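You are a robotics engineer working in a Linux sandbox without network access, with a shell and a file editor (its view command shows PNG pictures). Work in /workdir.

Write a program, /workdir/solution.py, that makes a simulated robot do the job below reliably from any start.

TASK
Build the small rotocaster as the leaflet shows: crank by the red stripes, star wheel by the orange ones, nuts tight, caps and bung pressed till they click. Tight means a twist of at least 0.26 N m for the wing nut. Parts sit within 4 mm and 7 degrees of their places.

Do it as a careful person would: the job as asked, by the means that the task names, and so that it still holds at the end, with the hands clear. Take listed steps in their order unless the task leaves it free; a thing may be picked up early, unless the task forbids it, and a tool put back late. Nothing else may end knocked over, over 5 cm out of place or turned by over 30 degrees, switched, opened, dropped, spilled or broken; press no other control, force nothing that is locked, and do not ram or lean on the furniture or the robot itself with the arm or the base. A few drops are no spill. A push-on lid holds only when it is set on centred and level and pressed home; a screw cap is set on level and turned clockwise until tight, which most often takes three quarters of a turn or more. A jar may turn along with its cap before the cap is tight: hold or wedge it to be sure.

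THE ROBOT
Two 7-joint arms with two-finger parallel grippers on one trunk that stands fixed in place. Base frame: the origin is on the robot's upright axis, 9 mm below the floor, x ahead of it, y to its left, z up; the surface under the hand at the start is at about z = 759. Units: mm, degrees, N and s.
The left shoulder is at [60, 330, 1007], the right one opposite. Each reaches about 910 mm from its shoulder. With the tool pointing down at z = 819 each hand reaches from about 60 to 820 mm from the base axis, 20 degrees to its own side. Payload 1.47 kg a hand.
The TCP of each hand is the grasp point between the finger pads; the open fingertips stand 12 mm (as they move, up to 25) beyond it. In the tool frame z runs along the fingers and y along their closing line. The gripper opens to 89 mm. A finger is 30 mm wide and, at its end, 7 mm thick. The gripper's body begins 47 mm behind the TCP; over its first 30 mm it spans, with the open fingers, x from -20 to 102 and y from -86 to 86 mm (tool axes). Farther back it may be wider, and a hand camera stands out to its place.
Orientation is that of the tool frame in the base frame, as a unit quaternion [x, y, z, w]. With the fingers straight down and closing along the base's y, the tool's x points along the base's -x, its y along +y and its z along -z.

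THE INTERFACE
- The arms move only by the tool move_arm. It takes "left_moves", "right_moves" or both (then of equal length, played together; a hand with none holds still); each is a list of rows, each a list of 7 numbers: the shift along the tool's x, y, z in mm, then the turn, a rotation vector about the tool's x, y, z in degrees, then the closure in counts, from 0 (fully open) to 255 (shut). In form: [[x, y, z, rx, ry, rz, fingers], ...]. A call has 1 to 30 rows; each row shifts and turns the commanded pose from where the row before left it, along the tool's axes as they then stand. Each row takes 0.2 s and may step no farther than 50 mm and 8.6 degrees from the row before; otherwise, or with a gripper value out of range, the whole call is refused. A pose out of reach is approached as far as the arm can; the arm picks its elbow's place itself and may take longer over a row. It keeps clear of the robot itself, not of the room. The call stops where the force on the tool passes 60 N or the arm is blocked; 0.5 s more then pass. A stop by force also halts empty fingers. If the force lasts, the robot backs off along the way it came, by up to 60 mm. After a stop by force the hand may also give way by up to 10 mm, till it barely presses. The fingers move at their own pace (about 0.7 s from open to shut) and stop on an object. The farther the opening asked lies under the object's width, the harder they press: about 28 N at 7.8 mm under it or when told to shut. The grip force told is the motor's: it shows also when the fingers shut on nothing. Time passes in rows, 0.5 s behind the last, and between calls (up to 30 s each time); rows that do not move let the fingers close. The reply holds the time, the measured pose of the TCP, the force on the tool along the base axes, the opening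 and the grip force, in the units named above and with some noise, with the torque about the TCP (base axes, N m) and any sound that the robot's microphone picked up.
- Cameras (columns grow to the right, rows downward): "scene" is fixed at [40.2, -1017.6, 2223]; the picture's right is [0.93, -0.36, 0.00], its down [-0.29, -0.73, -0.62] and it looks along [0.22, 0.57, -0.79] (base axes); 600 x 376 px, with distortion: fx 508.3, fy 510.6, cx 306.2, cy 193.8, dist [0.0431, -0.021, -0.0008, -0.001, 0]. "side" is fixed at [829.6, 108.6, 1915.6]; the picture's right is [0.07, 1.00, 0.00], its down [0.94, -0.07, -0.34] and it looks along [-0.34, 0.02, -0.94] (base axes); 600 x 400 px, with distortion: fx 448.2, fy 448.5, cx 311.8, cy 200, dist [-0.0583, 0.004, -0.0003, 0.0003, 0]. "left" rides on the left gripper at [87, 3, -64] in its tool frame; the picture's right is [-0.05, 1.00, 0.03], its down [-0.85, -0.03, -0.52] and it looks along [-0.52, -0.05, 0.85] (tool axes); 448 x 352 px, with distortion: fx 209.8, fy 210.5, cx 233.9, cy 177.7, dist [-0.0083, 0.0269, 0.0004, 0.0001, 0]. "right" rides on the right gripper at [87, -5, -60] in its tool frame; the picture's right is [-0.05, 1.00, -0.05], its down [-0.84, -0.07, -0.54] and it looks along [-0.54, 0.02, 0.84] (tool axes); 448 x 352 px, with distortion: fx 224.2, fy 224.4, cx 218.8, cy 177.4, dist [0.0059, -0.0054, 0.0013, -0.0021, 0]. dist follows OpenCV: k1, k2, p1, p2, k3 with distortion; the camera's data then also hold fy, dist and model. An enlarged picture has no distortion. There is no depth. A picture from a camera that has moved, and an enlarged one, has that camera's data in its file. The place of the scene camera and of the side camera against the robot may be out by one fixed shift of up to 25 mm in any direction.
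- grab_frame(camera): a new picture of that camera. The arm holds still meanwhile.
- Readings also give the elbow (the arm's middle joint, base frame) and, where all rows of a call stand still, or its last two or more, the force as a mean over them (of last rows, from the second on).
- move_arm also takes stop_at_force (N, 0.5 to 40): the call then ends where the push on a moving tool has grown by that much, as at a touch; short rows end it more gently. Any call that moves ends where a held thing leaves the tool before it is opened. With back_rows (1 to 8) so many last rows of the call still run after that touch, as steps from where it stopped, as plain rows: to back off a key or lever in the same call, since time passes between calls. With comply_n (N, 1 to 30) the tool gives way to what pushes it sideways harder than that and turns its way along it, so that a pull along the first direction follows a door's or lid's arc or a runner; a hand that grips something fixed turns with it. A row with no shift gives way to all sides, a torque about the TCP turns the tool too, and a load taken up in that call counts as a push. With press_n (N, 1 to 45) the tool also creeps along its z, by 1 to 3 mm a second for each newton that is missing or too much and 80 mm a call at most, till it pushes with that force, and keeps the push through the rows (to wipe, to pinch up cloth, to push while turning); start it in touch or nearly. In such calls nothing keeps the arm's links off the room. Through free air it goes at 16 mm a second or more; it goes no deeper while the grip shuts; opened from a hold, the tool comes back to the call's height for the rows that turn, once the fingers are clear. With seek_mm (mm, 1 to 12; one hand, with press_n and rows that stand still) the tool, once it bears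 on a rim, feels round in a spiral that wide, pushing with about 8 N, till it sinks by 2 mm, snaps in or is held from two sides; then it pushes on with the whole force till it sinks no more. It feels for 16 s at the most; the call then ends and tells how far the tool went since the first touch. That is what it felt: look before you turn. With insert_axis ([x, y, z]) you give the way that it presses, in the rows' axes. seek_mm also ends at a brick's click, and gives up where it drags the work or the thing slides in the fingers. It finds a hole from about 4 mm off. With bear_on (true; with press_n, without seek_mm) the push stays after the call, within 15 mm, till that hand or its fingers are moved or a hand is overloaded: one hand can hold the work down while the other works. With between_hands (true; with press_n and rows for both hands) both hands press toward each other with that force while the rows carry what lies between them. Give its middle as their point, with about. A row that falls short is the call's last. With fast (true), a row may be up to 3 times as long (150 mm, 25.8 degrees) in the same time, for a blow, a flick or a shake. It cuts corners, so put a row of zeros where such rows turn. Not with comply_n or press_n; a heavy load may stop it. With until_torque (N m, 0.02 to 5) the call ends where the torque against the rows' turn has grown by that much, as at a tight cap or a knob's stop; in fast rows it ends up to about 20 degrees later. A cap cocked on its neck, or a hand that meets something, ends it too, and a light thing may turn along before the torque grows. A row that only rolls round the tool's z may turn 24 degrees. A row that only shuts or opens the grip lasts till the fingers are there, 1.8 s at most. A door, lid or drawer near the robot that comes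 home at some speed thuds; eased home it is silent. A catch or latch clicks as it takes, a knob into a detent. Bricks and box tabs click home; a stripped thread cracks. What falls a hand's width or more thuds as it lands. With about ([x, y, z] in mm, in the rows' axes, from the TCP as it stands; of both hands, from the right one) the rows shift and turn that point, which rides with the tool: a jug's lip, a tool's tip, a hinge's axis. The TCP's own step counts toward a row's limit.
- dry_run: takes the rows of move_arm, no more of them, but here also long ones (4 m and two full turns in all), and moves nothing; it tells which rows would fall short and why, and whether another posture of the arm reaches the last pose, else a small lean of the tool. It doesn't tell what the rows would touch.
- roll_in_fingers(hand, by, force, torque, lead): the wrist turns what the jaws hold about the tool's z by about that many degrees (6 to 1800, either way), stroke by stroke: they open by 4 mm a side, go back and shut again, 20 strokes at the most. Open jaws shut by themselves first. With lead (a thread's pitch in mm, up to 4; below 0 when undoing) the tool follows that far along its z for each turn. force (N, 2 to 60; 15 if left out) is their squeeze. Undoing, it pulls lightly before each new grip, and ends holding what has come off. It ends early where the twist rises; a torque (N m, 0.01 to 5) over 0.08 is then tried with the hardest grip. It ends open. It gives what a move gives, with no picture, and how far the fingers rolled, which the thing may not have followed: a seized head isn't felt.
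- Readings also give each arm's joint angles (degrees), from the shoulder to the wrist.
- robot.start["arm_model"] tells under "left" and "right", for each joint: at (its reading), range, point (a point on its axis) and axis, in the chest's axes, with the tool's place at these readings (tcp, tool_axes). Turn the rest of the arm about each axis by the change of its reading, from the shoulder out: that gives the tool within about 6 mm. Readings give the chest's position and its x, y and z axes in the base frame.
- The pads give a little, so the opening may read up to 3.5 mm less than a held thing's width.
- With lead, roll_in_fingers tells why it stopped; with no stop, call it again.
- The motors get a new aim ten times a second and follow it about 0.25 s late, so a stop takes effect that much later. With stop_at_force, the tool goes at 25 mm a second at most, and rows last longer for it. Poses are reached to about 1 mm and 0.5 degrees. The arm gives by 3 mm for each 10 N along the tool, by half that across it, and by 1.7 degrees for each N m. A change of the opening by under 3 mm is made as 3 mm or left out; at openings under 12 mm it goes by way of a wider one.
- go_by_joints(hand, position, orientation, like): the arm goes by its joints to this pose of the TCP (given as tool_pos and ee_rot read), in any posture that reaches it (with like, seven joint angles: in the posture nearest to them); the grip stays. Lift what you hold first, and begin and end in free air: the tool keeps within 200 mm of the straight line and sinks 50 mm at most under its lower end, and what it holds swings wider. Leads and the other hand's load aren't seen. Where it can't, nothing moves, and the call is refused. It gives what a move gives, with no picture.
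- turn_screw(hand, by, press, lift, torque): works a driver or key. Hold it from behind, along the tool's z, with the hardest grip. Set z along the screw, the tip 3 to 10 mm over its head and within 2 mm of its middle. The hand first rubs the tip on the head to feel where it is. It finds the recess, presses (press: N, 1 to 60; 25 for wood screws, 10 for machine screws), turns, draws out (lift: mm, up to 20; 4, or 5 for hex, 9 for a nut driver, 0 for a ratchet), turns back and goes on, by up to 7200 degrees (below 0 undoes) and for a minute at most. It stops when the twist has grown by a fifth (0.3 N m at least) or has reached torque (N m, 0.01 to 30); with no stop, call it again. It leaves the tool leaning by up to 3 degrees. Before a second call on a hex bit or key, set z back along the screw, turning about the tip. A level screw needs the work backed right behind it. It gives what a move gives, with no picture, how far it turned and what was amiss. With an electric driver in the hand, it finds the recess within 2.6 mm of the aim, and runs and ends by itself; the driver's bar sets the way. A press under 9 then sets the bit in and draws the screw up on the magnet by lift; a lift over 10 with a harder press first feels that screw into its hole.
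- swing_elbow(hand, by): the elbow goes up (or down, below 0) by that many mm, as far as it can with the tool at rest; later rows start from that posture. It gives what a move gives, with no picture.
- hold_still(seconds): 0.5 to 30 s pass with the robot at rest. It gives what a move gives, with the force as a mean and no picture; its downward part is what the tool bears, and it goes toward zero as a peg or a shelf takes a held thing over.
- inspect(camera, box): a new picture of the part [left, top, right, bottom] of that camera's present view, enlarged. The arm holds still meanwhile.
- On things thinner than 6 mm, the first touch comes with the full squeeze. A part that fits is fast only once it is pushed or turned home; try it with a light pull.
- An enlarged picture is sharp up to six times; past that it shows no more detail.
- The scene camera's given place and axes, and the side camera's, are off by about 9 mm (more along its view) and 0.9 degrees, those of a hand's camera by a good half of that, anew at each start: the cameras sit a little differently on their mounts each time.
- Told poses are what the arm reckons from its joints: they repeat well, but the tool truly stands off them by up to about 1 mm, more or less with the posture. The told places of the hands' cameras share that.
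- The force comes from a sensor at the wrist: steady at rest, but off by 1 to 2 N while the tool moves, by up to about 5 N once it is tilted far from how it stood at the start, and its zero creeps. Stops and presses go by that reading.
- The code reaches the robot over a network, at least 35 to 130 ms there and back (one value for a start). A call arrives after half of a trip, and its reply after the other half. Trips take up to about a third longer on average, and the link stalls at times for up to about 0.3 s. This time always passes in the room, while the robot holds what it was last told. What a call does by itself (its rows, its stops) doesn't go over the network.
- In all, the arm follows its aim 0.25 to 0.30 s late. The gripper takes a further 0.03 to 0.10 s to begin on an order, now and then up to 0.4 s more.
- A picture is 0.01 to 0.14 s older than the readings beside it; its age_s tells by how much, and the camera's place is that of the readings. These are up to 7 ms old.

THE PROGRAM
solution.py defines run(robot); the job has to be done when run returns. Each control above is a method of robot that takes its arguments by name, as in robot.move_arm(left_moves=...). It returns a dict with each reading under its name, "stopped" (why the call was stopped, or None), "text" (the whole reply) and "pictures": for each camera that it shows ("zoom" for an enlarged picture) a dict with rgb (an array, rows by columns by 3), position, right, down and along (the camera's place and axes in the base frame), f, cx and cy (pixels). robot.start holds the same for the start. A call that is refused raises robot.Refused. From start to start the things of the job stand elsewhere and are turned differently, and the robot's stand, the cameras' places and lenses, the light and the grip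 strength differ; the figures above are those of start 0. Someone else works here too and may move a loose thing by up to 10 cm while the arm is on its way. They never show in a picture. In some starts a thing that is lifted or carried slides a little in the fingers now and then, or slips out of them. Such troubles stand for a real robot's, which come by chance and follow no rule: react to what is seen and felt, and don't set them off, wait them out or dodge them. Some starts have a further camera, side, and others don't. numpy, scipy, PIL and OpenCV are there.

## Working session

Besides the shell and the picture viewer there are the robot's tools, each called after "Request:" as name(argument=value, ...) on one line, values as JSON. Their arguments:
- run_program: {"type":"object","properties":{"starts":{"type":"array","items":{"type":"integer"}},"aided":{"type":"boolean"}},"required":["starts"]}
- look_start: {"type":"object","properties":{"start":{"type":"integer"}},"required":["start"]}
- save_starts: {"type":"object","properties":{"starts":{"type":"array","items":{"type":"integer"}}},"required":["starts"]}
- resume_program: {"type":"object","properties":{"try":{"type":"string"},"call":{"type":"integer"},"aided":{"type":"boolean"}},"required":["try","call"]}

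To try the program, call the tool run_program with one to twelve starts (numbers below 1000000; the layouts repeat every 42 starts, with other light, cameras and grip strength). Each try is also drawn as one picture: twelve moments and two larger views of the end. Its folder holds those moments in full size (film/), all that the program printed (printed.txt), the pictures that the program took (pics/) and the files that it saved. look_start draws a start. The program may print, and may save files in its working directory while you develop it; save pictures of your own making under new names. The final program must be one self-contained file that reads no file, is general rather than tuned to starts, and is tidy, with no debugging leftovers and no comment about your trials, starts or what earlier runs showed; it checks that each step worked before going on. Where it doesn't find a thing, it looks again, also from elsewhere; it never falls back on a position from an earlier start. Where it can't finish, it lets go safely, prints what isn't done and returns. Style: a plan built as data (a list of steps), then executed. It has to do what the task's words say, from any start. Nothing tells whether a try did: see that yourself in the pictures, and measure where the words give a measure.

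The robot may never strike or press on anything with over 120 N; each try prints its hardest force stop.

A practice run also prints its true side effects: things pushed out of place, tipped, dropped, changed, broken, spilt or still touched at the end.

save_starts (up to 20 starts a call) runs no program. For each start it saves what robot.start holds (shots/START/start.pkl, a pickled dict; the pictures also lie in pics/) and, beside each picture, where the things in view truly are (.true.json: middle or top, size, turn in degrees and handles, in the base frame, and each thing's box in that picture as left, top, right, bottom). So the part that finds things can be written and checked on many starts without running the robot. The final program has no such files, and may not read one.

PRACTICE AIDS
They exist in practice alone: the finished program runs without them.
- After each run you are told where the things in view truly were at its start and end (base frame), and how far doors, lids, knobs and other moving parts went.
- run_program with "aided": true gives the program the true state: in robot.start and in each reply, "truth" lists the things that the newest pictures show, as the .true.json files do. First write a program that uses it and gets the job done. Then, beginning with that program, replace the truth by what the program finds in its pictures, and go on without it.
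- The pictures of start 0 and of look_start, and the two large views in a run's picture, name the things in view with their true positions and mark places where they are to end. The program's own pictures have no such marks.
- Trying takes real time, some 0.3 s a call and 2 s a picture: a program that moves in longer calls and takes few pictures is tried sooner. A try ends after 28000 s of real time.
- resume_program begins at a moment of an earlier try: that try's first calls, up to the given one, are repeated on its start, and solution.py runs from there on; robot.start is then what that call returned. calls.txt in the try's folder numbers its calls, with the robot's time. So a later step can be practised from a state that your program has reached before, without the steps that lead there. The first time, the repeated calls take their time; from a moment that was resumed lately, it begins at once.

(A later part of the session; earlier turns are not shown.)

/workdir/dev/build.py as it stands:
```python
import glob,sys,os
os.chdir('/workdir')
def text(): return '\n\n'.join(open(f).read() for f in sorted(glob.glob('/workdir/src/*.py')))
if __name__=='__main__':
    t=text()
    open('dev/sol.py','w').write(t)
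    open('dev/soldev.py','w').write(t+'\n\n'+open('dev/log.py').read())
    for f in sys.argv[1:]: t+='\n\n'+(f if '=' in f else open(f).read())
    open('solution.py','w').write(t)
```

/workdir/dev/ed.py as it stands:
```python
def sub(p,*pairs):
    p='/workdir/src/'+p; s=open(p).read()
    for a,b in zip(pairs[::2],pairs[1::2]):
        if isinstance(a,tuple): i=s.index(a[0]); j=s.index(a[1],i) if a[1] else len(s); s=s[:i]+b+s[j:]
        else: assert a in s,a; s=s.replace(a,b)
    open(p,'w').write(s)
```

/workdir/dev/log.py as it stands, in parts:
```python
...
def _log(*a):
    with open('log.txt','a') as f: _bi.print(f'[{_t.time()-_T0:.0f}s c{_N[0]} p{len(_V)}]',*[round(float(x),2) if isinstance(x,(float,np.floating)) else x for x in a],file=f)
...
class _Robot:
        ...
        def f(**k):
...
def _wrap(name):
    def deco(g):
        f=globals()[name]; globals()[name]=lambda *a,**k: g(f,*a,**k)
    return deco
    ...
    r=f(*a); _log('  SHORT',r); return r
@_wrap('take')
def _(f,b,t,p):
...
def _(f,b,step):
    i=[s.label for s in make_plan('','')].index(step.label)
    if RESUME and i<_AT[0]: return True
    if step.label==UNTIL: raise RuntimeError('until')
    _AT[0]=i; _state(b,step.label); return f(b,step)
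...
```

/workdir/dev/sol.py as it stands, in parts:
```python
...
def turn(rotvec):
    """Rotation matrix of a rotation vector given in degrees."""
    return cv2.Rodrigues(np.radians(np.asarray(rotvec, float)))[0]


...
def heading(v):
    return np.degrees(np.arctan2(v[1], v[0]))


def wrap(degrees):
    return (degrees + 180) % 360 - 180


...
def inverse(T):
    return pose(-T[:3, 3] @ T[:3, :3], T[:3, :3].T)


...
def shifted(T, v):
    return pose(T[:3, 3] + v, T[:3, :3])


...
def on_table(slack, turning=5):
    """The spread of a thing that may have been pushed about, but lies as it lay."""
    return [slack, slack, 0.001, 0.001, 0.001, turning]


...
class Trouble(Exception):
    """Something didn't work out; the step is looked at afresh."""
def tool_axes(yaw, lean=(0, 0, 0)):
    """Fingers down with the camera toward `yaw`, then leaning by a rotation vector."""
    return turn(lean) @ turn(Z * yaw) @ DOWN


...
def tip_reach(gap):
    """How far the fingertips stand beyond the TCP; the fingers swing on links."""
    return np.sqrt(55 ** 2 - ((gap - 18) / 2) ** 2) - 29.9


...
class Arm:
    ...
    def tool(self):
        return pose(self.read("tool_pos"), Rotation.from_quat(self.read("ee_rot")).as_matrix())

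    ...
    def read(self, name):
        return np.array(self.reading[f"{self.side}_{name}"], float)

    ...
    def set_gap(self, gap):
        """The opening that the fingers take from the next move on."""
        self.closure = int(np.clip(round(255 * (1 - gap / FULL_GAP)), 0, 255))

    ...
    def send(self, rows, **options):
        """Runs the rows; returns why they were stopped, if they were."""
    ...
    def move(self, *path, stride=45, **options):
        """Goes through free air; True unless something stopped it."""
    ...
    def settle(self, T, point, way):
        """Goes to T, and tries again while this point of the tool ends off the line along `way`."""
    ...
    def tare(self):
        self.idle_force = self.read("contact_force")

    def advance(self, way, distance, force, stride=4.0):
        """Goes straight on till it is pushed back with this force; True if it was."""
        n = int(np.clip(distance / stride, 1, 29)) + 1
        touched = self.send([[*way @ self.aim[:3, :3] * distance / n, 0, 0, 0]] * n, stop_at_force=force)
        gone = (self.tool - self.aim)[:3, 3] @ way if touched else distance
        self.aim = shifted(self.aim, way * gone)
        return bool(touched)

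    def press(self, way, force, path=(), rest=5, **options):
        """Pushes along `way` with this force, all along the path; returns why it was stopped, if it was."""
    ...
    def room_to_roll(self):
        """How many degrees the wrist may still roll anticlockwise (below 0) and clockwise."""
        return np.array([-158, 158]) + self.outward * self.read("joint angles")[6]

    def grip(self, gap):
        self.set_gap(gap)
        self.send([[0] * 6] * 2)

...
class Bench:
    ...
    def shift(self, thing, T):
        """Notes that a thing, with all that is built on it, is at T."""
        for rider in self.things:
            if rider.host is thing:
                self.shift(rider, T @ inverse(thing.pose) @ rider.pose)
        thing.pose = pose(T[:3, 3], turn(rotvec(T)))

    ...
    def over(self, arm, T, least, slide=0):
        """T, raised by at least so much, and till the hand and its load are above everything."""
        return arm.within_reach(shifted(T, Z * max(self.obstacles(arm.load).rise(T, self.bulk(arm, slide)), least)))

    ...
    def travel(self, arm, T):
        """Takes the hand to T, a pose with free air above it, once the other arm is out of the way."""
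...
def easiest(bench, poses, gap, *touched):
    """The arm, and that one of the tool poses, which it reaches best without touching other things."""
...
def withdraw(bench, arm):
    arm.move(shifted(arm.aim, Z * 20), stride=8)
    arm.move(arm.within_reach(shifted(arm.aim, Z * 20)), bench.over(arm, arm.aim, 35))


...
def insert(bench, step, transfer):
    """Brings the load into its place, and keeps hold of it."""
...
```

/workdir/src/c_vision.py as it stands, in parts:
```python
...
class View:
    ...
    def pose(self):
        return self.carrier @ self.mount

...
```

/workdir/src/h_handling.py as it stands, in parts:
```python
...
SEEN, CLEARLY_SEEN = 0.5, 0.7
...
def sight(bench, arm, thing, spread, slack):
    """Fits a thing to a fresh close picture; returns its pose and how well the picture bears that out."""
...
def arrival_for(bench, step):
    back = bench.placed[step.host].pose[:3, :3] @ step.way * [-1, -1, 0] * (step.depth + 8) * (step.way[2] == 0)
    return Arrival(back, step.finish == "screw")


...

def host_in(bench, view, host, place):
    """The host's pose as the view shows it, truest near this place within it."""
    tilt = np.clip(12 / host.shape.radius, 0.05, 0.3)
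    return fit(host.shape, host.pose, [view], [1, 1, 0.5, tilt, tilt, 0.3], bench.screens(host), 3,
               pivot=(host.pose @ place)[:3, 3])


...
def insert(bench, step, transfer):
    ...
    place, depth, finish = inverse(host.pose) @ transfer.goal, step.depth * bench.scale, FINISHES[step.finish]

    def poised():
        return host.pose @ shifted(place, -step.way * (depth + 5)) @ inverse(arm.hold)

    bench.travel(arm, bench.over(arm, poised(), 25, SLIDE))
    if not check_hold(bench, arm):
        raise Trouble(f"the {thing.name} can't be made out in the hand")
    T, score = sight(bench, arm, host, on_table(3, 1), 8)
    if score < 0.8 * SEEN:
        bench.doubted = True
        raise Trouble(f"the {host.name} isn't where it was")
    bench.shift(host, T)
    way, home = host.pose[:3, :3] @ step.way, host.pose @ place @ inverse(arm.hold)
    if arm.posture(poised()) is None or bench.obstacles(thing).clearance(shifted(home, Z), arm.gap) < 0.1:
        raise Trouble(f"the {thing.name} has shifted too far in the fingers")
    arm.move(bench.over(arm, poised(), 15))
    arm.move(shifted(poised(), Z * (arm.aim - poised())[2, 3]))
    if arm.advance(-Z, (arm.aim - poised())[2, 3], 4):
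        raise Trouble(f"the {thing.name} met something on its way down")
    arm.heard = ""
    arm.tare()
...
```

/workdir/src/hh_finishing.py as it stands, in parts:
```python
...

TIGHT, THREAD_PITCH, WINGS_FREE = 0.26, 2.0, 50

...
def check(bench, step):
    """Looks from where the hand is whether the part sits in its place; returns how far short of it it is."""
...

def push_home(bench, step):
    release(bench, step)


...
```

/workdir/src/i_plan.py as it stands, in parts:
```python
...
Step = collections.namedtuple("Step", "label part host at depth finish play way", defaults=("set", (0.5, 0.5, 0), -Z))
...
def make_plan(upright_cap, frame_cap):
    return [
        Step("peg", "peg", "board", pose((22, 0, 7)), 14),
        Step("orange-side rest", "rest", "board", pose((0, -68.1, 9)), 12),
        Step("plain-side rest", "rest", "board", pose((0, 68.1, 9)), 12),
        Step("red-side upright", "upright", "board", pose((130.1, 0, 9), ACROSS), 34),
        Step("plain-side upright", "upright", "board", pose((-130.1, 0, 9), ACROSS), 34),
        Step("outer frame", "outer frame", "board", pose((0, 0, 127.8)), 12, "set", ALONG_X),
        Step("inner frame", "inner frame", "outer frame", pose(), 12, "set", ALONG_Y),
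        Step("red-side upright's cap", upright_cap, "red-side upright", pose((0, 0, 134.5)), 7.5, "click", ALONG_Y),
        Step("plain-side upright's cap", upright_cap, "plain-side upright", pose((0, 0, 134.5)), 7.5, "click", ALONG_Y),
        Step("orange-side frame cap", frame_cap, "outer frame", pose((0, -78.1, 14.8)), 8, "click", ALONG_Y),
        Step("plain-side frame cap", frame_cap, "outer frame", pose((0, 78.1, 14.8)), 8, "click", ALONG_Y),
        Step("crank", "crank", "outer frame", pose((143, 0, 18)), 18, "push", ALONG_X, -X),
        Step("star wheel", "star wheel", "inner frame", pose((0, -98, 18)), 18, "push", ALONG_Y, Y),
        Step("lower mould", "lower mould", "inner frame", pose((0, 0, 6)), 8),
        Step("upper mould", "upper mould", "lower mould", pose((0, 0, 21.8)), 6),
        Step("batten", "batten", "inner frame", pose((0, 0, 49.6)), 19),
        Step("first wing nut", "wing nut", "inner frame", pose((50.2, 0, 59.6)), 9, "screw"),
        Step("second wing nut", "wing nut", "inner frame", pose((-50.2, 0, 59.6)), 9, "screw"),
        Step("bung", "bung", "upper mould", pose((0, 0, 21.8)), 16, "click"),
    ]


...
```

```bash
cd /workdir && cat dev/ed.py && python3 - <<'E'
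import sys; sys.path.insert(0,'dev')
s=open('src/hh_finishing.py').read()
i=s.index('def push_home')
s=s[:i]+'''def nut_height(nut):
    """How far the nut stands above its place."""
    return (nut.pose - nut.host.pose @ nut.place)[2, 3]


def at_wings(bench, nut, yaw):
    """The tool's pose for holding the nut's wings, turned about as the yaw says."""
    wings = heading(nut.pose[:3, 0])
    return pose(nut.pose[:3, 3] + Z * (13 * bench.scale + tip_reach(3)), tool_axes(yaw + wrap(2 * (wings - yaw)) / 2))


def shut_on_wings(arm, nut):
    arm.tare()
    arm.grip(0)
    if not 1.5 < arm.gap < 5.5:
        raise Trouble("the fingers missed the nut's wings")
    arm.hold = inverse(arm.tool) @ nut.pose


def open_from_wings(arm):
    arm.move(arm.tool, stride=3)
    arm.grip(WINGS_FREE)


@contextlib.contextmanager
def holding_nut(bench, step):
    """Has a hand hold the step's nut on its stud, and let go of it afterward."""
    arm, nut = bench.active, bench.placed[step.label]
    if not arm.load:
        arm, T = easiest(bench, [at_wings(bench, nut, yaw) for yaw in (0, 180)], WINGS_FREE, nut)
        arm.set_gap(WINGS_FREE)
        bench.travel(arm, bench.over(arm, T, 35))
        find_host(bench, arm, nut.host)
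        check(bench, step)
        T = at_wings(bench, nut, heading(T[:3, 0]))
        arm.settle(shifted(T, Z * 12), Z * 25, -Z)
        if arm.advance(-Z, 12, 5):
            raise Trouble("the fingers met something on their way round the nut")
    try:
        if not arm.load:
            shut_on_wings(arm, nut)
        arm.load = None
        yield arm, nut
    finally:
        open_from_wings(arm)
    withdraw(bench, arm)


def twist(bench, nut, by, pace, **options):
    """Turns the nut clockwise, leaning on it lightly, stroke by stroke; True if that was stopped."""
    arm, sense = bench.active, np.sign(by)
    while by * sense > 0.2:
        room = abs(arm.room_to_roll()[int(by > 0)])
        if room < min(abs(by), 15):
            open_from_wings(arm)
            T = at_wings(bench, nut, heading(arm.tool[:3, 0]))
            arm.move(*[shifted(T, Z) @ pose(R=turn(-Z * sense * back)) for back in (0, 90, 180)])
            arm.move(T @ pose(R=turn(Z * 180)))
            shut_on_wings(arm, nut)
            continue
        stroke, centre = min(abs(by), room, 28 * pace), nut.pose[:3, 3]
        turns = np.linspace(0, sense * stroke, int(np.ceil(stroke / pace)) + 1)[1:]
        stopped = arm.press(-Z, 4, [pose(centre, turn(-Z * a)) @ shifted(arm.aim, -centre) for a in turns], 2, **options)
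        T = arm.tool @ arm.hold
        nut.pose, by = pose([*centre[:2], T[2, 3]], turn(Z * heading(T[:3, 0]))), by - turns[-1]
        if stopped:
            return True
    return False


def run_down(bench, step):
    """Runs the nut down its stud till it is just clear of the batten, which it would tip if it bore on it alone."""
    with holding_nut(bench, step) as (arm, nut):
        twist(bench, nut, 360 * max(nut_height(nut) - 1.5, 0) / PITCH, 8)


def tighten(bench, step):
    pass


# How a part is made fast, how hard it is nudged into its place before, and how proud of that it may stand then.
Finish = collections.namedtuple("Finish", "action nudge proud")
FINISHES = {"set": Finish(release, 7, 2), "push": Finish(release, 7, 2.5), "click": Finish(press_home, 6, 3.8),
            "run down": Finish(run_down, 4, 8), "tighten": Finish(tighten, 4, 8)}
'''
s=s.replace("TIGHT, THREAD_PITCH, WINGS_FREE = 0.26, 2.0, 50","TIGHT, PITCH, WINGS_FREE = 0.26, 1.0, 50")
open('src/hh_finishing.py','w').write(s)
E
cat src/c_vision.py; sed -n 1,304p src/f_survey.py
```

```text
def sub(p,*pairs):
    p='/workdir/src/'+p; s=open(p).read()
    for a,b in zip(pairs[::2],pairs[1::2]):
        if isinstance(a,tuple): i=s.index(a[0]); j=s.index(a[1],i) if a[1] else len(s); s=s[:i]+b+s[j:]
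        else: assert a in s,a; s=s.replace(a,b)
    open(p,'w').write(s)
# ---------------------------------------------------------------------------
# Pictures, and fitting shapes to their edges
# ---------------------------------------------------------------------------


class View:
    """A picture without distortion; its camera sits at `mount` on something at `carrier`."""

    def __init__(self, picture, carrier=np.eye(4), mount=None):
        self.K = np.array([[picture["f"], 0, picture["cx"] - 0.5],
                           [0, picture.get("fy", picture["f"]), picture["cy"] - 0.5], [0, 0, 1]])
        self.rgb = np.asarray(picture["rgb"]).astype(np.float32)
        if "dist" in picture:
            self.rgb = cv2.undistort(self.rgb, self.K, np.array(picture["dist"], float))
        self.size = np.array(self.rgb.shape[1::-1])
        self.carrier, self.arm, self.screens, self.outlines = carrier, None, [], {}
        self.mount = inverse(carrier) @ camera_pose(picture) if mount is None else mount
        self.light = cv2.GaussianBlur((self.rgb + 10) ** 2, (0, 0), 0.7)

    @property
    def pose(self):
        return self.carrier @ self.mount

    @property
    def eye(self):
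        return self.pose[:3, 3]

    def palette(self):
        return Palette(self)

    def project(self, points, camera=None):
        p = carry(inverse(self.pose if camera is None else camera), points) @ self.K.T
        return p[..., :2] / np.maximum(p[..., 2:], 1.0)

    def shows(self, pixels, margin=0):
        return ((pixels >= margin) & (pixels <= self.size - 1 - margin)).all(-1)

    def rays(self, pixels):
        pixels = np.asarray(pixels, float)
        flat = (pixels - self.K[:2, 2]) / np.diag(self.K)[:2]
        return np.concatenate([flat, np.ones_like(flat[..., :1])], -1) @ self.pose[:3, :3].T

    def on_level(self, pixels, z):
        rays = self.rays(pixels)
        return self.eye + rays * (z - self.eye[2]) / np.minimum(rays[..., 2:], -1e-3)

    def grain(self, point):
        """How many mm a pixel covers at this point."""
        return max((point - self.eye) @ self.pose[:3, 2], 40) / self.K[0, 0]


def camera_pose(picture):
    axes = np.array([picture["right"], picture["down"], picture["along"]], float).T
    return pose(picture["position"], Rotation.from_matrix(axes).as_matrix())


def sample(image, pixels):
    pixels = np.asarray(pixels, np.float32)
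    flat = pixels.reshape(len(pixels), -1, 2)
    values = cv2.remap(image, flat, None, cv2.INTER_LINEAR, borderMode=cv2.BORDER_REPLICATE)
    return values.reshape(pixels.shape[:-1] + image.shape[2:])


def unhidden(points, eye, screens):
    """Which points are in plain sight past the (shape, pose) pairs in screens."""
    free = np.ones(len(points), bool)
    for shape, T in screens:
        off_line = np.cross(carry(T, shape.middle) - eye, unit(points - eye))
        near = free & (np.linalg.norm(off_line, axis=1) < shape.radius)
        if near.any():
            back = inverse(T)
            free[near] = ~shape.hides(carry(back, points[near]), carry(back, eye))
    return free


def visible_edges(view, shape, T, screens=(), most=10000):
    """Edge points that the view should show: indices, pixels, outward normals, is on the outline."""
    eye = carry(inverse(T), view.eye)
    facing = np.einsum("nkj,nj->nk", shape.sides, unit(eye - shape.points))
    outline = (facing.max(1) > 0) & (facing.min(1) <= 0)
    points = carry(T, shape.points)
    pixels = view.project(points)
    crease = ~shape.smooth & (facing.min(1) > 0.12)
    index = np.flatnonzero((outline | crease) & view.shows(pixels, 3))
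    index = index[::len(index) // most + 1]
    lifted = carry(T, shape.points[index] + (BEVEL + 0.05) * shape.sides[index].sum(1))
    index = index[unhidden(lifted, view.eye, [(shape, T), *view.screens, *screens])]
    pixels = pixels[index]
    along = unit(view.project(carry(T, shape.points[index] + 0.1 * shape.tangents[index])) - pixels)
    normals = along[:, ::-1] * [1, -1]
    front = shape.sides[index, facing[index].argmax(1)]
    inward = np.cross(front, shape.tangents[index])
    inward *= -np.sign((inward * shape.sides[index].sum(1)).sum(1))[:, None]
    inside = view.project(carry(T, shape.points[index] + 0.1 * inward)) - pixels
    normals *= np.where((normals * inside).sum(1) > 0, -1, 1)[:, None]
    return index, pixels, normals, outline[index]


def edge_profiles(view, pixels, normals, steps):
    """How strong an edge lies at each inner step along the normals: in light, and in grey levels."""
    along = normals[:, None, None, ::-1] * [1, -1] * np.array([-2.5, -1, 1, 2.5])[:, None, None]
    strips = sample(view.light, pixels[:, None, None] + along + normals[:, None, None] * steps[:, None])
    one, other = (strips[:, 0] + strips[:, 1]) / 2, (strips[:, 2] + strips[:, 3]) / 2
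    agreement = np.einsum("nsc,nsc->ns", one[:, 2:] - one[:, :-2], other[:, 2:] - other[:, :-2])
    contrast = np.sqrt(np.maximum(agreement, 0))
    return contrast, contrast / (2 * np.sqrt((one + other)[:, 1:-1] @ np.full(3, 1 / 6)))


def find_edges(view, pixels, normals, reach):
    """For each pixel, how far along its normal the likeliest edge lies, and that edge's contrast."""
    if not len(pixels):
        return np.zeros((2, 0))
    steps = np.arange(-int(reach) - 2, int(reach) + 3)
    contrast, levels = edge_profiles(view, pixels, normals, steps)
    before, here, after = contrast[:, :-2], contrast[:, 1:-1], contrast[:, 2:]
    steps, levels = steps[2:-2], ((here >= before) & (here > after)) * levels[:, 1:-1]
    rows, best = np.arange(len(pixels)), (levels / (levels + 12) * np.exp(-(steps / reach) ** 2)).argmax(1)
    before, here, after = before[rows, best], here[rows, best], after[rows, best]
    fine = np.clip((after - before) / np.maximum(2 * (2 * here - before - after), 1e-6), -0.5, 0.5)
    return steps[best] + fine, levels[rows, best]


def edge_motions(view, shape, T, frame, screens, most):
    """Visible edge pixels, their normals, and how far each moves per mm or degree that the frame moves."""
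    index, pixels, normals, _ = visible_edges(view, shape, T, screens, most)
    points, axes = carry(T, shape.points[index]), frame[:3, :3].T[:, None]
    moves = np.concatenate([axes + 0 * points, np.radians(np.cross(axes, points - frame[:3, 3]))])
    return pixels, normals, ((view.project(points + moves * 1e-3) - pixels) * normals).sum(-1).T * 1e3


def rough_step(shape, T, views, frame, spread, screens, slack):
    """The move, in units of the spread, that brings the most edges onto edges up to `slack` mm away."""
    profiles, motions, half = [], [], 24
    for view in views:
        pixels, normals, motion = edge_motions(view, shape, T, frame, screens, 60 + 150 // len(views))
        if len(pixels):
            stride = max(slack / view.grain(carry(T, shape.middle)) / half, 0.6)
            levels = edge_profiles(view, pixels, normals, np.arange(-half - 1, half + 2) * stride)[1]
            profiles.append(levels / (levels + 12))
            motions.append(motion * spread / stride)
    best, random = np.zeros((1, 6)), np.random.default_rng(0)
    for width, blur in ((1, 4), (0.5, 3), (0.3, 2), (0.17, 1), (0.1, 1), (0.05, 0)) if profiles else ():
        wide = cv2.blur(cv2.dilate(np.vstack(profiles), np.ones((1, blur | 1))), (2 * blur + 1, 1))
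        trials = np.vstack([best, np.resize(best, (500, 6)) + random.normal(0, 0.6 * width, (500, 6))])
        at = np.clip(trials @ np.vstack(motions).T + half + 0.5, 0, 2 * half).astype(int)
        scores = wide[np.arange(len(wide)), at].mean(1) - 0.008 * (trials ** 2).sum(1)
        best = trials[np.argsort(-scores)[:15]]
    return best[0]


def fit(shape, T, views, spread, screens=(), slack=0.0, axes=np.eye(3), pivot=None):
    """The pose near T at which the shape's edges lie best on those in the pictures.

    spread tells how far it may be shifted along the axes and turned about them round the pivot;
    slack, in mm, how far to search for edges that may be more than a millimetre off.
    """
    frame = pose(carry(T, shape.middle) if pivot is None else pivot, axes)
    within, spread = inverse(frame) @ T, np.array(spread, float)
    views = [view for view in views if view.shows(view.project(carry(T, shape.skin))).any()]
    x = rough_step(shape, T, views, frame, spread, screens, slack) if slack else np.zeros(6)
    for reach in (1.5 + slack / 10, 1 + slack / 30, 0.6, None):
        moved = frame @ nudged(np.eye(4), x * spread)
        T = moved @ within
        if reach is None or not views:
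            return T
        rows = []
        for view in views:
            pixels, normals, motion = edge_motions(view, shape, T, moved, screens, 400)
            grain = view.grain(carry(T, shape.middle))
            noise, pixel_reach = np.hypot(0.35, 0.15 / grain), np.clip(reach / grain, 2, 20)
            offsets, contrast = find_edges(view, pixels, normals, pixel_reach)
            weights = np.clip((contrast - 2) / 10, 0, 1) * min(1, 40 / (len(pixels) + 1)) / noise ** 2
            rows.append(np.c_[motion * spread, offsets, weights, np.tile([2 * noise, pixel_reach], (len(pixels), 1))])
        J, (offsets, weights, finest, widest) = np.vstack(rows)[:, :6], np.vstack(rows)[:, 6:].T
        step = np.zeros(6)
        for k in range(1, 9):
            w = weights / (1 + ((J @ step - offsets) / np.maximum(finest, widest / k)) ** 2) ** 2
            step = np.linalg.solve(J.T @ (J * w[:, None]) + np.eye(6), J.T @ (w * offsets) - x)
        x = x + step


def on_table(slack, turning=5):
    """The spread of a thing that may have been pushed about, but lies as it lay."""
    return [slack, slack, 0.001, 0.001, 0.001, turning]


def support(shape, T, views, screens=()):
    """The share of the shape's visible edges that the pictures do show; all directions count alike."""
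    borne, total = 0.0, 3.0
    for view in views:
        _, pixels, normals, outline = visible_edges(view, shape, T, screens, 400)
        tolerance = np.hypot(0.9, 0.4 / view.grain(carry(T, shape.middle)))
        offsets, contrast = find_edges(view, pixels, normals, 2 * tolerance)
        crowding = ((normals @ normals.T) ** 4).mean(1) if len(pixels) else 1
        weights = np.where(outline, 0.5, 0.25) / np.maximum(crowding, 0.12)
        borne += weights @ (np.clip((contrast - 1) / 3, 0, 1) / (1 + (offsets / tolerance) ** 4))
        total += weights.sum()
    return borne / total
# ---------------------------------------------------------------------------
# Looking over the bench
# ---------------------------------------------------------------------------

# Where the cameras look down from, each as (x, y to the arm's own side, roll).
FIRST_LOOK = [(350, 500, -45), (600, 575, 45), (550, 425, -90), (600, 125, -90), (500, 125, -45)]
SECOND_LOOK = [(450, 550, 90), (720, 450, -45), (700, 220, 0), (450, 275, 0), (350, 80, 45)]
# Close views, each as (roll, lean sideways, lean outward).
CLOSE_LOOKS = [(-90, 18, -8), (0, 0, -38), (90, -18, -8)]
CALIBRATION_LOOKS = [(-135, 0, 0), (-90, 32, 0), (-45, 0, -15), (0, 0, -40), (45, -32, 0), (90, 0, 20), (135, 0, -10)]
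TALL_PARTS = ["inner frame", "rest", "upright"]
CREDIBLE, FAINT = 0.36, 0.12


def looking_down(arm, eye, roll):
    """The tool pose that has the camera at the eye, or as near as it gets, looking about straight down."""
    R = turn(Z * (heading(eye - arm.shoulder) + arm.outward * roll)) @ tool_axes(0, Y * -30)
    return arm.within_reach(arm.with_camera_at(eye, R))


def look_over(bench, places):
    views = []
    for arm in sorted(bench.arms, key=lambda arm: arm is not bench.active):
        arm.set_gap(0)
        for x, y, roll in places:
            bench.travel(arm, looking_down(arm, np.array([x, y * arm.outward, bench.table + 440]), roll))
            views.append(arm.picture())
    return views


def ranked(shape, poses, views, screens, kind):
    """(merit, pose) for each of the poses once it is fitted to all views; the best comes first."""
    results, slack = [], 5 + shape.radius / 12
    for T in poses:
        T = fit(shape, T, views, on_table(0.6 * slack, min(10, 400 / shape.radius)), screens, slack)
        usual = max(T[2, :3] @ R @ up for R in kind.symmetry for up in kind.ups) > 0.95
        results.append((merit(shape, T, views, screens) * (1 if usual else 0.85), T))
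    return sorted(results, key=lambda result: -result[0])


def calibrate(bench, views):
    """Fits the board's place, the kit's size, the table's height and the cameras' mounts together."""
    board, sightings = bench.placed["board"], []
    for view in views:
        T, screens = board.pose, bench.screens(board)
        for slack in (25, 8):
            T = fit(board.shape, T, [view], np.array([1, 1, 1, 0.1, 0.1, 0.1]) * slack / 2.5, screens, slack)
        points = board.shape.points[visible_edges(view, board.shape, T, screens)[0]]
        if len(points) > 350 and support(board.shape, T, [view], screens) > 0.68:
            sightings.append((view, points[::30] / bench.scale, view.project(carry(T, points[::30]))))
    spread = np.r_[20, 20, 20, 5, 0.1, np.tile([5, 5, 6, 0.5, 0.5, 0.5], 2)]

    def unpack(x):
        x = x * spread
        mounts = {arm: nudged(arm.told_mount, twist) for arm, twist in zip(bench.arms, x[5:].reshape(2, 6))}
        return nudged(board.pose, [*x[:3], 0, 0, x[3]]), bench.scale + x[4], mounts

    def misses(x):
        T, scale, mounts = unpack(x)
        return np.concatenate([x / 4] + [
            (view.project(carry(T, points * scale), view.carrier @ mounts[view.arm]) - pixels).ravel()
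            * view.grain(board.middle) / (0.2 + 0.001 * np.linalg.norm(view.eye - board.middle))
            for view, points, pixels in sightings])

    board.pose, bench.scale, mounts = unpack(least_squares(misses, 0 * spread, loss="soft_l1").x)
    board.shape, bench.table = bench.shape("board"), board.pose[2, 3]
    for view in views:
        view.mount = view.arm.mount = mounts[view.arm]


def find_board(bench, views):
    """Finds the board while neither its size nor the table's height is known."""
    shape, kind, best = bench.shape("board"), Kind(1, "red", SINGLE), (0.25, None, None)
    for view in sorted(views, key=lambda view: -(view.palette["wood"] * view.palette.over_table).sum())[:4]:
        for T in distinct(spot(view, shape, kind, [Z], [bench.table], []), shape, kind, 3):
            for slack in (25, 10):
                T = fit(shape, T, [view], [slack / 2, slack / 2, slack, 0.5, 0.5, 2], slack=slack)
            best = max(best, (merit(shape, T, [view], []), T, view.eye), key=lambda entry: entry[0])
    _, T, eye = best
    if T is not None:
        bench.scale = (eye[2] - bench.table) / (eye[2] - T[2, 3])
        T = pose(eye + (T[:3, 3] - eye) * bench.scale, turn(Z * heading(T[:3, 0])))
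        bench.placed["board"] = bench.add("board", T)
        calibrate(bench, views)
    return T is not None


def map_table(bench, views):
    """Notes where bare table was seen, and finds the leaflet by the gap that its foot leaves in that."""
    points = cell_points(bench.table)
    for view in views:
        pixels = view.project(points)
        bare = view.palette["table"] * view.palette.over_table * ~blind(view, [])
        bench.bare = np.maximum(bench.bare, sample(bare, pixels) * view.shows(pixels))
    evidence, best = np.float32(bench.bare > 0.5), (-np.inf, None)
    paint(evidence, footprint(bench.placed["board"]), 0.6)
    for yaw in range(-30, 31, 3):
        offsets = np.dstack([*(np.indices((121, 121)) - 60) * CELL]) @ turn(Z * yaw)[:2, :2]
        ahead, aside = offsets[..., 0], np.abs(offsets[..., 1])
        zones = [(-2, (ahead > 0) & (ahead < 180) & (aside < 207)), (1, (ahead < 0) & (ahead > -30) & (aside < 207)),
                 (1, (ahead > 0) & (ahead < 150) & (aside > 207) & (aside < 240))]
        scores = cv2.filter2D(evidence, -1, sum(weight * zone / zone.sum() for weight, zone in zones))
        _, score, _, at = cv2.minMaxLoc(scores)
        best = max(best, (score, pose(points[at[::-1]], turn(Z * yaw))), key=lambda entry: entry[0])
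    bench.add("leaflet", fit(bench.shape("leaflet"), best[1], views, on_table(8, 2), bench.screens(), 15))


def find_rack(bench, views):
    shape, kind, screens = bench.shape("full rack"), Kind(1, "wood", SINGLE), bench.screens()
    trials = [trial for view in views for trial in spot(view, shape, kind, [Z], [bench.table], screens)]
    for score, T in ranked(shape, distinct(trials, shape, kind, 4), views, screens, kind)[:1]:
        if score > CREDIBLE:
            bench.add("rack", T)


def candidates(bench, name, views, thorough):
    """(merit, pose) for all that looks like this part and is no other known thing; the best comes first."""
    shape, kind, results = bench.shape(name), KINDS[name], []
    for rack in bench.named("rack"):
        places = [rack.pose @ bench.sized(T) for part, T in RACK_PLACES if part == name]
        results += [(1.3 * score, T) for score, T in ranked(shape, places, views, bench.screens(), kind)]
    if thorough or sum(score > CREDIBLE for score, _ in results) < kind.count:
        grounds = [(bench.table, ())] + [(bench.table + 21 * bench.scale, [bench.placed["board"]])] * thorough
        for level, ground in grounds:
            screens, ups = bench.screens(*ground), kind.ups + kind.odd_ups * thorough
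            trials = [(score, T) for view in views for score, T in spot(view, shape, kind, ups, [level], screens)
                      if on_board(bench, carry(T, shape.middle)) == bool(ground)]
            results += ranked(shape, distinct(trials, shape, kind, 4 * kind.count + 3), views, bench.screens(), kind)
    return sorted(results, key=lambda result: -result[0])


def on_board(bench, point):
    board = bench.placed["board"]
    return bool((np.abs(carry(inverse(board.pose), point)) < board.shape.vertices.max(0))[:2].all())


def missing(bench):
    return [name for name, kind in KINDS.items() if len(bench.named(name)) < kind.count]


def is_new(bench, name, T):
    middle = carry(T, bench.shape(name).middle)
    return name in missing(bench) and all(
        np.linalg.norm(middle - other.middle) > min(other.shape.radius, 40) for other in bench.named(name))


def find_parts(bench, views, names, thorough=False):
    """Adds the parts that the views show and that are not known yet."""
    if not bench.named("rack"):
        find_rack(bench, views)
    for name in names:
        for score, T in candidates(bench, name, views, thorough):
            if score > CREDIBLE and is_new(bench, name, T):
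                bench.add(name, T)


def close_ups(bench, arm, points, looks, distance, margin):
    """Yields enlarged pictures of the points from several sides."""
    middle, obstacles = (points.min(0) + points.max(0)) / 2, bench.obstacles()
    arm.set_gap(0)
    for roll, sideways, outward in looks:
        R = turn(Z * arm.bearing(pose(middle))) @ tool_axes(roll, (sideways, outward, 0))
        T = arm.with_camera_at(middle - distance * R @ unit([-0.3, 0, 1]), R)
        for _ in range(2):
            T = arm.within_reach(T)
            T = shifted(T, Z * obstacles.rise(shifted(T, -12 * Z), hand_points(0)))
        if arm.posture(T) is not None:
            bench.travel(arm, T)
            yield arm.look(points, margin)


def survey(bench):
    """Finds everything on the bench and calibrates the hand cameras."""
    for arm in bench.arms:
        arm.move(shifted(arm.aim, Z * max(1080 - arm.aim[2, 3], 1)))
        arm.rejoin(arm.parking)
    views = look_over(bench, FIRST_LOOK)
    if not find_board(bench, views):
        views += look_over(bench, SECOND_LOOK)
        if not find_board(bench, views):
            raise Trouble("the base board is nowhere to be seen")
    map_table(bench, views)
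    find_parts(bench, views, TALL_PARTS)
    corners = bench.placed["board"].corners
    close = [view for arm in bench.arms[::-1] for view in close_ups(bench, arm, corners, CALIBRATION_LOOKS, 170, 1.0)]
    for _ in range(2):
        calibrate(bench, views + close)
    del bench.things[1:]
    map_table(bench, views)
    find_parts(bench, views, KINDS)
    for thing in bench.things:
        if thing.name in KINDS:
            paint(bench.bare, footprint(thing, 15), 1)
    for name in missing(bench):
        views += search(bench, name, views)


def nearest_arm(bench, point):
    return min(bench.arms, key=lambda arm: np.linalg.norm(point - arm.shoulder) - 120 * (arm is bench.active))


def examine(bench, thing):
    """Looks at a thing from several sides and works out how it lies, be that askew; returns the merit of that."""
    shape, screens, random = thing.shape, bench.screens(thing), np.random.default_rng(0)
    around = thing.middle + (shape.radius + 25) * np.vstack([np.eye(3), -np.eye(3)])
    views = list(close_ups(bench, nearest_arm(bench, thing.middle), around, CLOSE_LOOKS, 150 + shape.radius, 1.3))
    best, middle = 0.0, pose(shape.middle)
    tumbles = [(0, R) for R in sorted(Rotation.create_group("O").as_matrix(), key=np.trace, reverse=True)]
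    shakes = [(wildness, np.eye(3)) for wildness in [0.1, 0.3, 1, 1, 3, 3] * 8]
    for count, (wildness, R) in enumerate(tumbles[:1] + (shakes + tumbles) * 2):
        T = nudged(thing.pose @ middle, random.normal(0, np.repeat([6 * min(wildness, 1), 40 * wildness], 3)))
        T = T @ pose(R=R) @ inverse(middle)
        for slack in (10, 3):
            T = fit(shape, T, views, np.repeat([0.4, 25 / shape.radius], 3) * slack, screens, slack)
        score = merit(shape, T, views, screens) * (carry(T, shape.vertices)[:, 2].min() > bench.table - 3)
        if score > best:
            best, thing.pose = score, T
        if best < count / 480 or best > CREDIBLE and support(shape, thing.pose, views, screens) > 0.75:
            break
    thing.examined = True
    return best


def blue_spread(view, drawing):
    """How far the blue in the leaflet's view from above spreads across the page and up it, or None."""
    across, up = np.meshgrid(np.arange(-85, 85, 0.5), np.arange(-60, 60, 0.5))
    logs = np.log(sample(cv2.GaussianBlur(view.rgb, (0, 0), 1), view.project(
        carry(drawing, np.dstack([across, up, 0 * up])))) + 8)
    brightness, blueness = logs.mean(-1), logs[..., 2] - logs[..., 0]
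    paper = brightness > np.percentile(brightness, 75)
    brightness, blueness = brightness - np.median(brightness[paper]), blueness - np.median(blueness[paper])
    inked = cv2.morphologyEx(np.uint8(brightness < -0.35), cv2.MORPH_OPEN, np.ones((11, 11)))
    for left, low, width, height, area in cv2.connectedComponentsWithStats(inked)[2][1:]:
        if 150 < width < 270 and 105 < height < 170 and area > 0.7 * width * height:
            inside = cv2.blur(blueness, (5, 5))[low + 4:low + height - 4, left + 4:left + width - 20]
            blue = np.argwhere(inside > max(0.15, 0.4 * inside.max()))
            return blue.std(0)[::-1] if len(blue) > 60 else None
    return None


def read_leaflet(bench):
    """Which caps the leaflet shows on the uprights, and which on the outer frame."""
    leaflet = bench.named("leaflet")[0]
    drawing = leaflet.pose @ TOP_VIEW
    arms = sorted(bench.arms, key=lambda arm: arm is not nearest_arm(bench, drawing[:3, 3]))
    for (lean, aside), arm in itertools.product([(25, 0), (35, 25), (35, -25), (10, 0)], arms):
        R = turn(Z * (heading(leaflet.pose[:3, 0]) + aside)) @ tool_axes(arm.outward * 90, Y * -(lean + 15))
        T = bench.over(arm, arm.with_camera_at(drawing[:3, 3] - 400 * R @ unit([-0.3, 0, 1]), R), 0)
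        if arm.posture(T) is not None:
            arm.set_gap(0)
            bench.travel(arm, T)
            spread = blue_spread(arm.look(carry(drawing, box(170, 120, 1).vertices), 1.05), drawing)
            if spread is not None and spread.max() > max(3 * spread.min(), 30):
                return ("blue cap", "black cap") if spread[0] > spread[1] else ("black cap", "blue cap")
    raise Trouble("the leaflet can't be read")


def take_stock(bench, views):
    """Follows the loose things that the views show, and forgets those that have left their places."""
    for thing in bench.present():
        screens = bench.screens(thing)
        plain = [view for view in views if exposure(view, thing.shape, thing.pose, screens)[0] > 0.4]
        if plain and not thing.host and thing.name in KINDS:
            T = fit(thing.shape, thing.pose, plain, on_table(3), screens, 6)
            if support(thing.shape, T, plain, screens) < 0.4 and merit(thing.shape, T, plain, screens) < 0.25:
                bench.things.remove(thing)
    find_parts(bench, views, missing(bench))


def search(bench, name, known_views=(), near=None):
    """Searches for a part, first near where it was last; returns the new views."""
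    views, rejected = [], []
    for places in (None, SECOND_LOOK, FIRST_LOOK):
        if name not in missing(bench):
            break
        if places:
            views += look_over(bench, places)
        elif near is not None:
            ground = [*near[:2], bench.table] + 200 * np.array([X, -X, Y, -Y])
            views += close_ups(bench, nearest_arm(bench, near), ground, CLOSE_LOOKS, 400, 3)
        if views:
            take_stock(bench, views)
        found = candidates(bench, name, [*known_views, *views], True) if name in missing(bench) else []
        tried = len(rejected)
        for score, T in found:
            fresh = all(np.linalg.norm(T[:3, 3] - point) > 20 for point in rejected)
            if score > FAINT and fresh and len(rejected) < tried + 2 and is_new(bench, name, T):
                thing = bench.add(name, T)
                if examine(bench, thing) < CREDIBLE:
                    bench.things.remove(thing)
                    rejected.append(T[:3, 3])
    return views


def find_build(bench):
    """Finds the board again, with all that is built on it."""
    board, kind = bench.placed["board"], Kind(1, "red", SINGLE)
    views = list(close_ups(bench, nearest_arm(bench, board.middle), board.corners, CLOSE_LOOKS, 450, 3))
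    trials = [trial for view in views for trial in spot(view, board.shape, kind, [Z], [board.corners[:, 2].min()], [])]
    score, T = ranked(board.shape, [board.pose, *distinct(trials, board.shape, kind, 4)], views, [], kind)[0]
    if score < FAINT:
        raise Trouble("the base board can't be made out")
    bench.shift(board, T)
    take_stock(bench, views)
```

```bash
cd /workdir && python3 - <<'E'
import sys; sys.path.insert(0,'dev')
from ed import sub
sub('h_handling.py','''    T, score = sight(bench, arm, host, on_table(3, 1), 8)
    if score < 0.8 * SEEN:
        bench.doubted = True
        raise Trouble(f"the {host.name} isn't where it was")
    bench.shift(host, T)
''','''    find_host(bench, arm, host)
''','''def host_in(''','''def find_host(bench, arm, host):
    T, score = sight(bench, arm, host, on_table(3, 1), 8)
    if score < 0.8 * SEEN:
        bench.doubted = True
        raise Trouble(f"the {host.name} isn't where it was")
    bench.shift(host, T)


def host_in(''')
sub('i_plan.py','''        Step("first wing nut", "wing nut", "inner frame", pose((50.2, 0, 59.6)), 9, "screw"),
        Step("second wing nut", "wing nut", "inner frame", pose((-50.2, 0, 59.6)), 9, "screw"),
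''','''        Step("first wing nut", "wing nut", "inner frame", pose((50.2, 0, 59.6)), 9, "run down"),
        Step("second wing nut", "wing nut", "inner frame", pose((-50.2, 0, 59.6)), 9, "run down"),
        Step("first wing nut", "wing nut", "inner frame", pose((50.2, 0, 59.6)), 9, "tighten"),
        Step("second wing nut", "wing nut", "inner frame", pose((-50.2, 0, 59.6)), 9, "tighten"),
''')
sub('h_handling.py','step.finish == "screw"','step.part == "wing nut"')
sub('hh_finishing.py','''        check(bench, step)
        T = at_wings''','''        nut.pose, score = sight(bench, arm, nut, [1, 1, 0.3, 0.01, 0.01, 5], 3)
        T = at_wings''')
s=open('dev/log.py').read()
s=s.replace("i=[s.label for s in make_plan('','')].index(step.label)","i=[(s.label,s.finish) for s in make_plan('','')].index((step.label,step.finish))")
s=s.replace("@_wrap('take')","""@_wrap('twist')
def _(f,b,nut,by,pace,**k):
    r=f(b,nut,by,pace,**k); a=b.active; _log(' TWIST',by,pace,k,r,'h',nut_height(nut),'yaw',heading(a.tool[:3,0]),a.read('moment')[2],a.gap); return r
@_wrap('take')""")
open('dev/log.py','w').write(s)
E
cat > dev/x3.py <<'E'
def tighten(b, step):
    with holding_nut(b, step) as (arm, nut):
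        twist(b, nut, 1500, 3, until_torque=0.1)
        for k in range(25):
            if arm.read('moment')[2]>0.36 or arm.gap>8: break
            twist(b, nut, 3 if k<10 else 10, 1 if k<10 else 2)
        for k in range(3):
            arm.send([[0]*6]*3); _log(' X hold',arm.read('moment'))
FINISHES['tighten']=Finish(tighten,4,8)
E
python3 dev/build.py dev/log.py dev/x3.py "RESUME=('018_start0',840)" "_LIMIT=1500"
```

```text
(no output)
```

Request:
resume_program(try="018_start0", call=840)

```text
start 0: the program ran to its end; ended at 2145 s after 431 calls; force stops 0; side effects: none; picture: runs/021_start0/film.png
truly, at the start (base frame, mm): caster base board middle [487.0, 142.0, 779.0], turned -163.0 degrees; upright middle [715.0, -181.0, 833.0], turned 174.0 degrees; frame rest middle [454.0, 519.0, 815.0], turned 126.0 degrees; upright middle [709.0, -237.0, 833.0], turned 174.0 degrees; frame rest middle [395.0, 604.0, 815.0], turned -104.0 degrees; striker peg middle [780.0, -297.0, 781.0], turned -173.0 degrees; outer frame middle [644.0, 541.0, 772.0], turned 58.0 degrees; inner frame middle [340.0, 314.0, 791.0], turned -84.0 degrees; star wheel middle [648.0, -293.0, 779.0], turned 78.0 degrees; crank middle [611.0, -45.0, 768.0], turned 119.0 degrees; lower mould half middle [496.0, -390.0, 772.0], turned -109.0 degrees; upper mould half middle [368.0, -430.0, 770.0], turned 12.0 degrees; clamp batten middle [496.0, -263.0, 764.0], turned 114.0 degrees; blue bearing cap middle [560.0, -330.0, 769.0], turned -82.0 degrees; blue bearing cap middle [602.0, -143.0, 766.0], turned 155.0 degrees; black bearing cap middle [647.0, -409.0, 766.0], turned -29.0 degrees
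truly, at the end (base frame, mm): caster base board middle [487.0, 142.0, 779.0], turned -163.0 degrees; upright middle [604.0, 177.0, 834.0], turned -73.0 degrees; frame rest middle [469.0, 202.0, 823.0], turned -163.0 degrees; upright middle [371.0, 107.0, 834.0], turned -73.0 degrees; frame rest middle [506.0, 81.0, 823.0], turned 17.0 degrees; striker peg middle [467.0, 136.0, 788.0], turned 109.0 degrees; outer frame middle [477.0, 139.0, 891.0], turned -163.0 degrees; inner frame middle [483.0, 152.0, 910.0], turned -163.0 degrees; star wheel middle [459.0, 231.0, 895.0], turned -163.0 degrees; crank middle [327.0, 119.0, 893.0], turned -163.0 degrees; lower mould half middle [487.0, 143.0, 896.0], turned -163.0 degrees; upper mould half middle [487.0, 143.0, 915.0], turned 17.0 degrees; clamp batten middle [484.0, 141.0, 939.0], turned 17.0 degrees; blue bearing cap middle [371.0, 107.0, 902.0], turned 107.0 degrees; blue bearing cap middle [604.0, 177.0, 902.0], turned 106.0 degrees; black bearing cap middle [507.0, 72.0, 902.0], turned -165.0 degrees
c1036 second wing nut: the wing nut won't go in
c1195 second wing nut: the fingers missed the nut's wings
c1205 second wing nut: the fingers missed the nut's wings
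c1218 second wing nut: the fingers missed the nut's wings
c1231 second wing nut: the fingers missed the nut's wings
c1244 second wing nut: the fingers missed the nut's wings
c1254 second wing nut: the fingers missed the nut's wings
c1267 second wing nut: the fingers missed the nut's wings
c1271 Not done: second wing nut, bung
c1271 real 1235 cpu 10 pics 44
```

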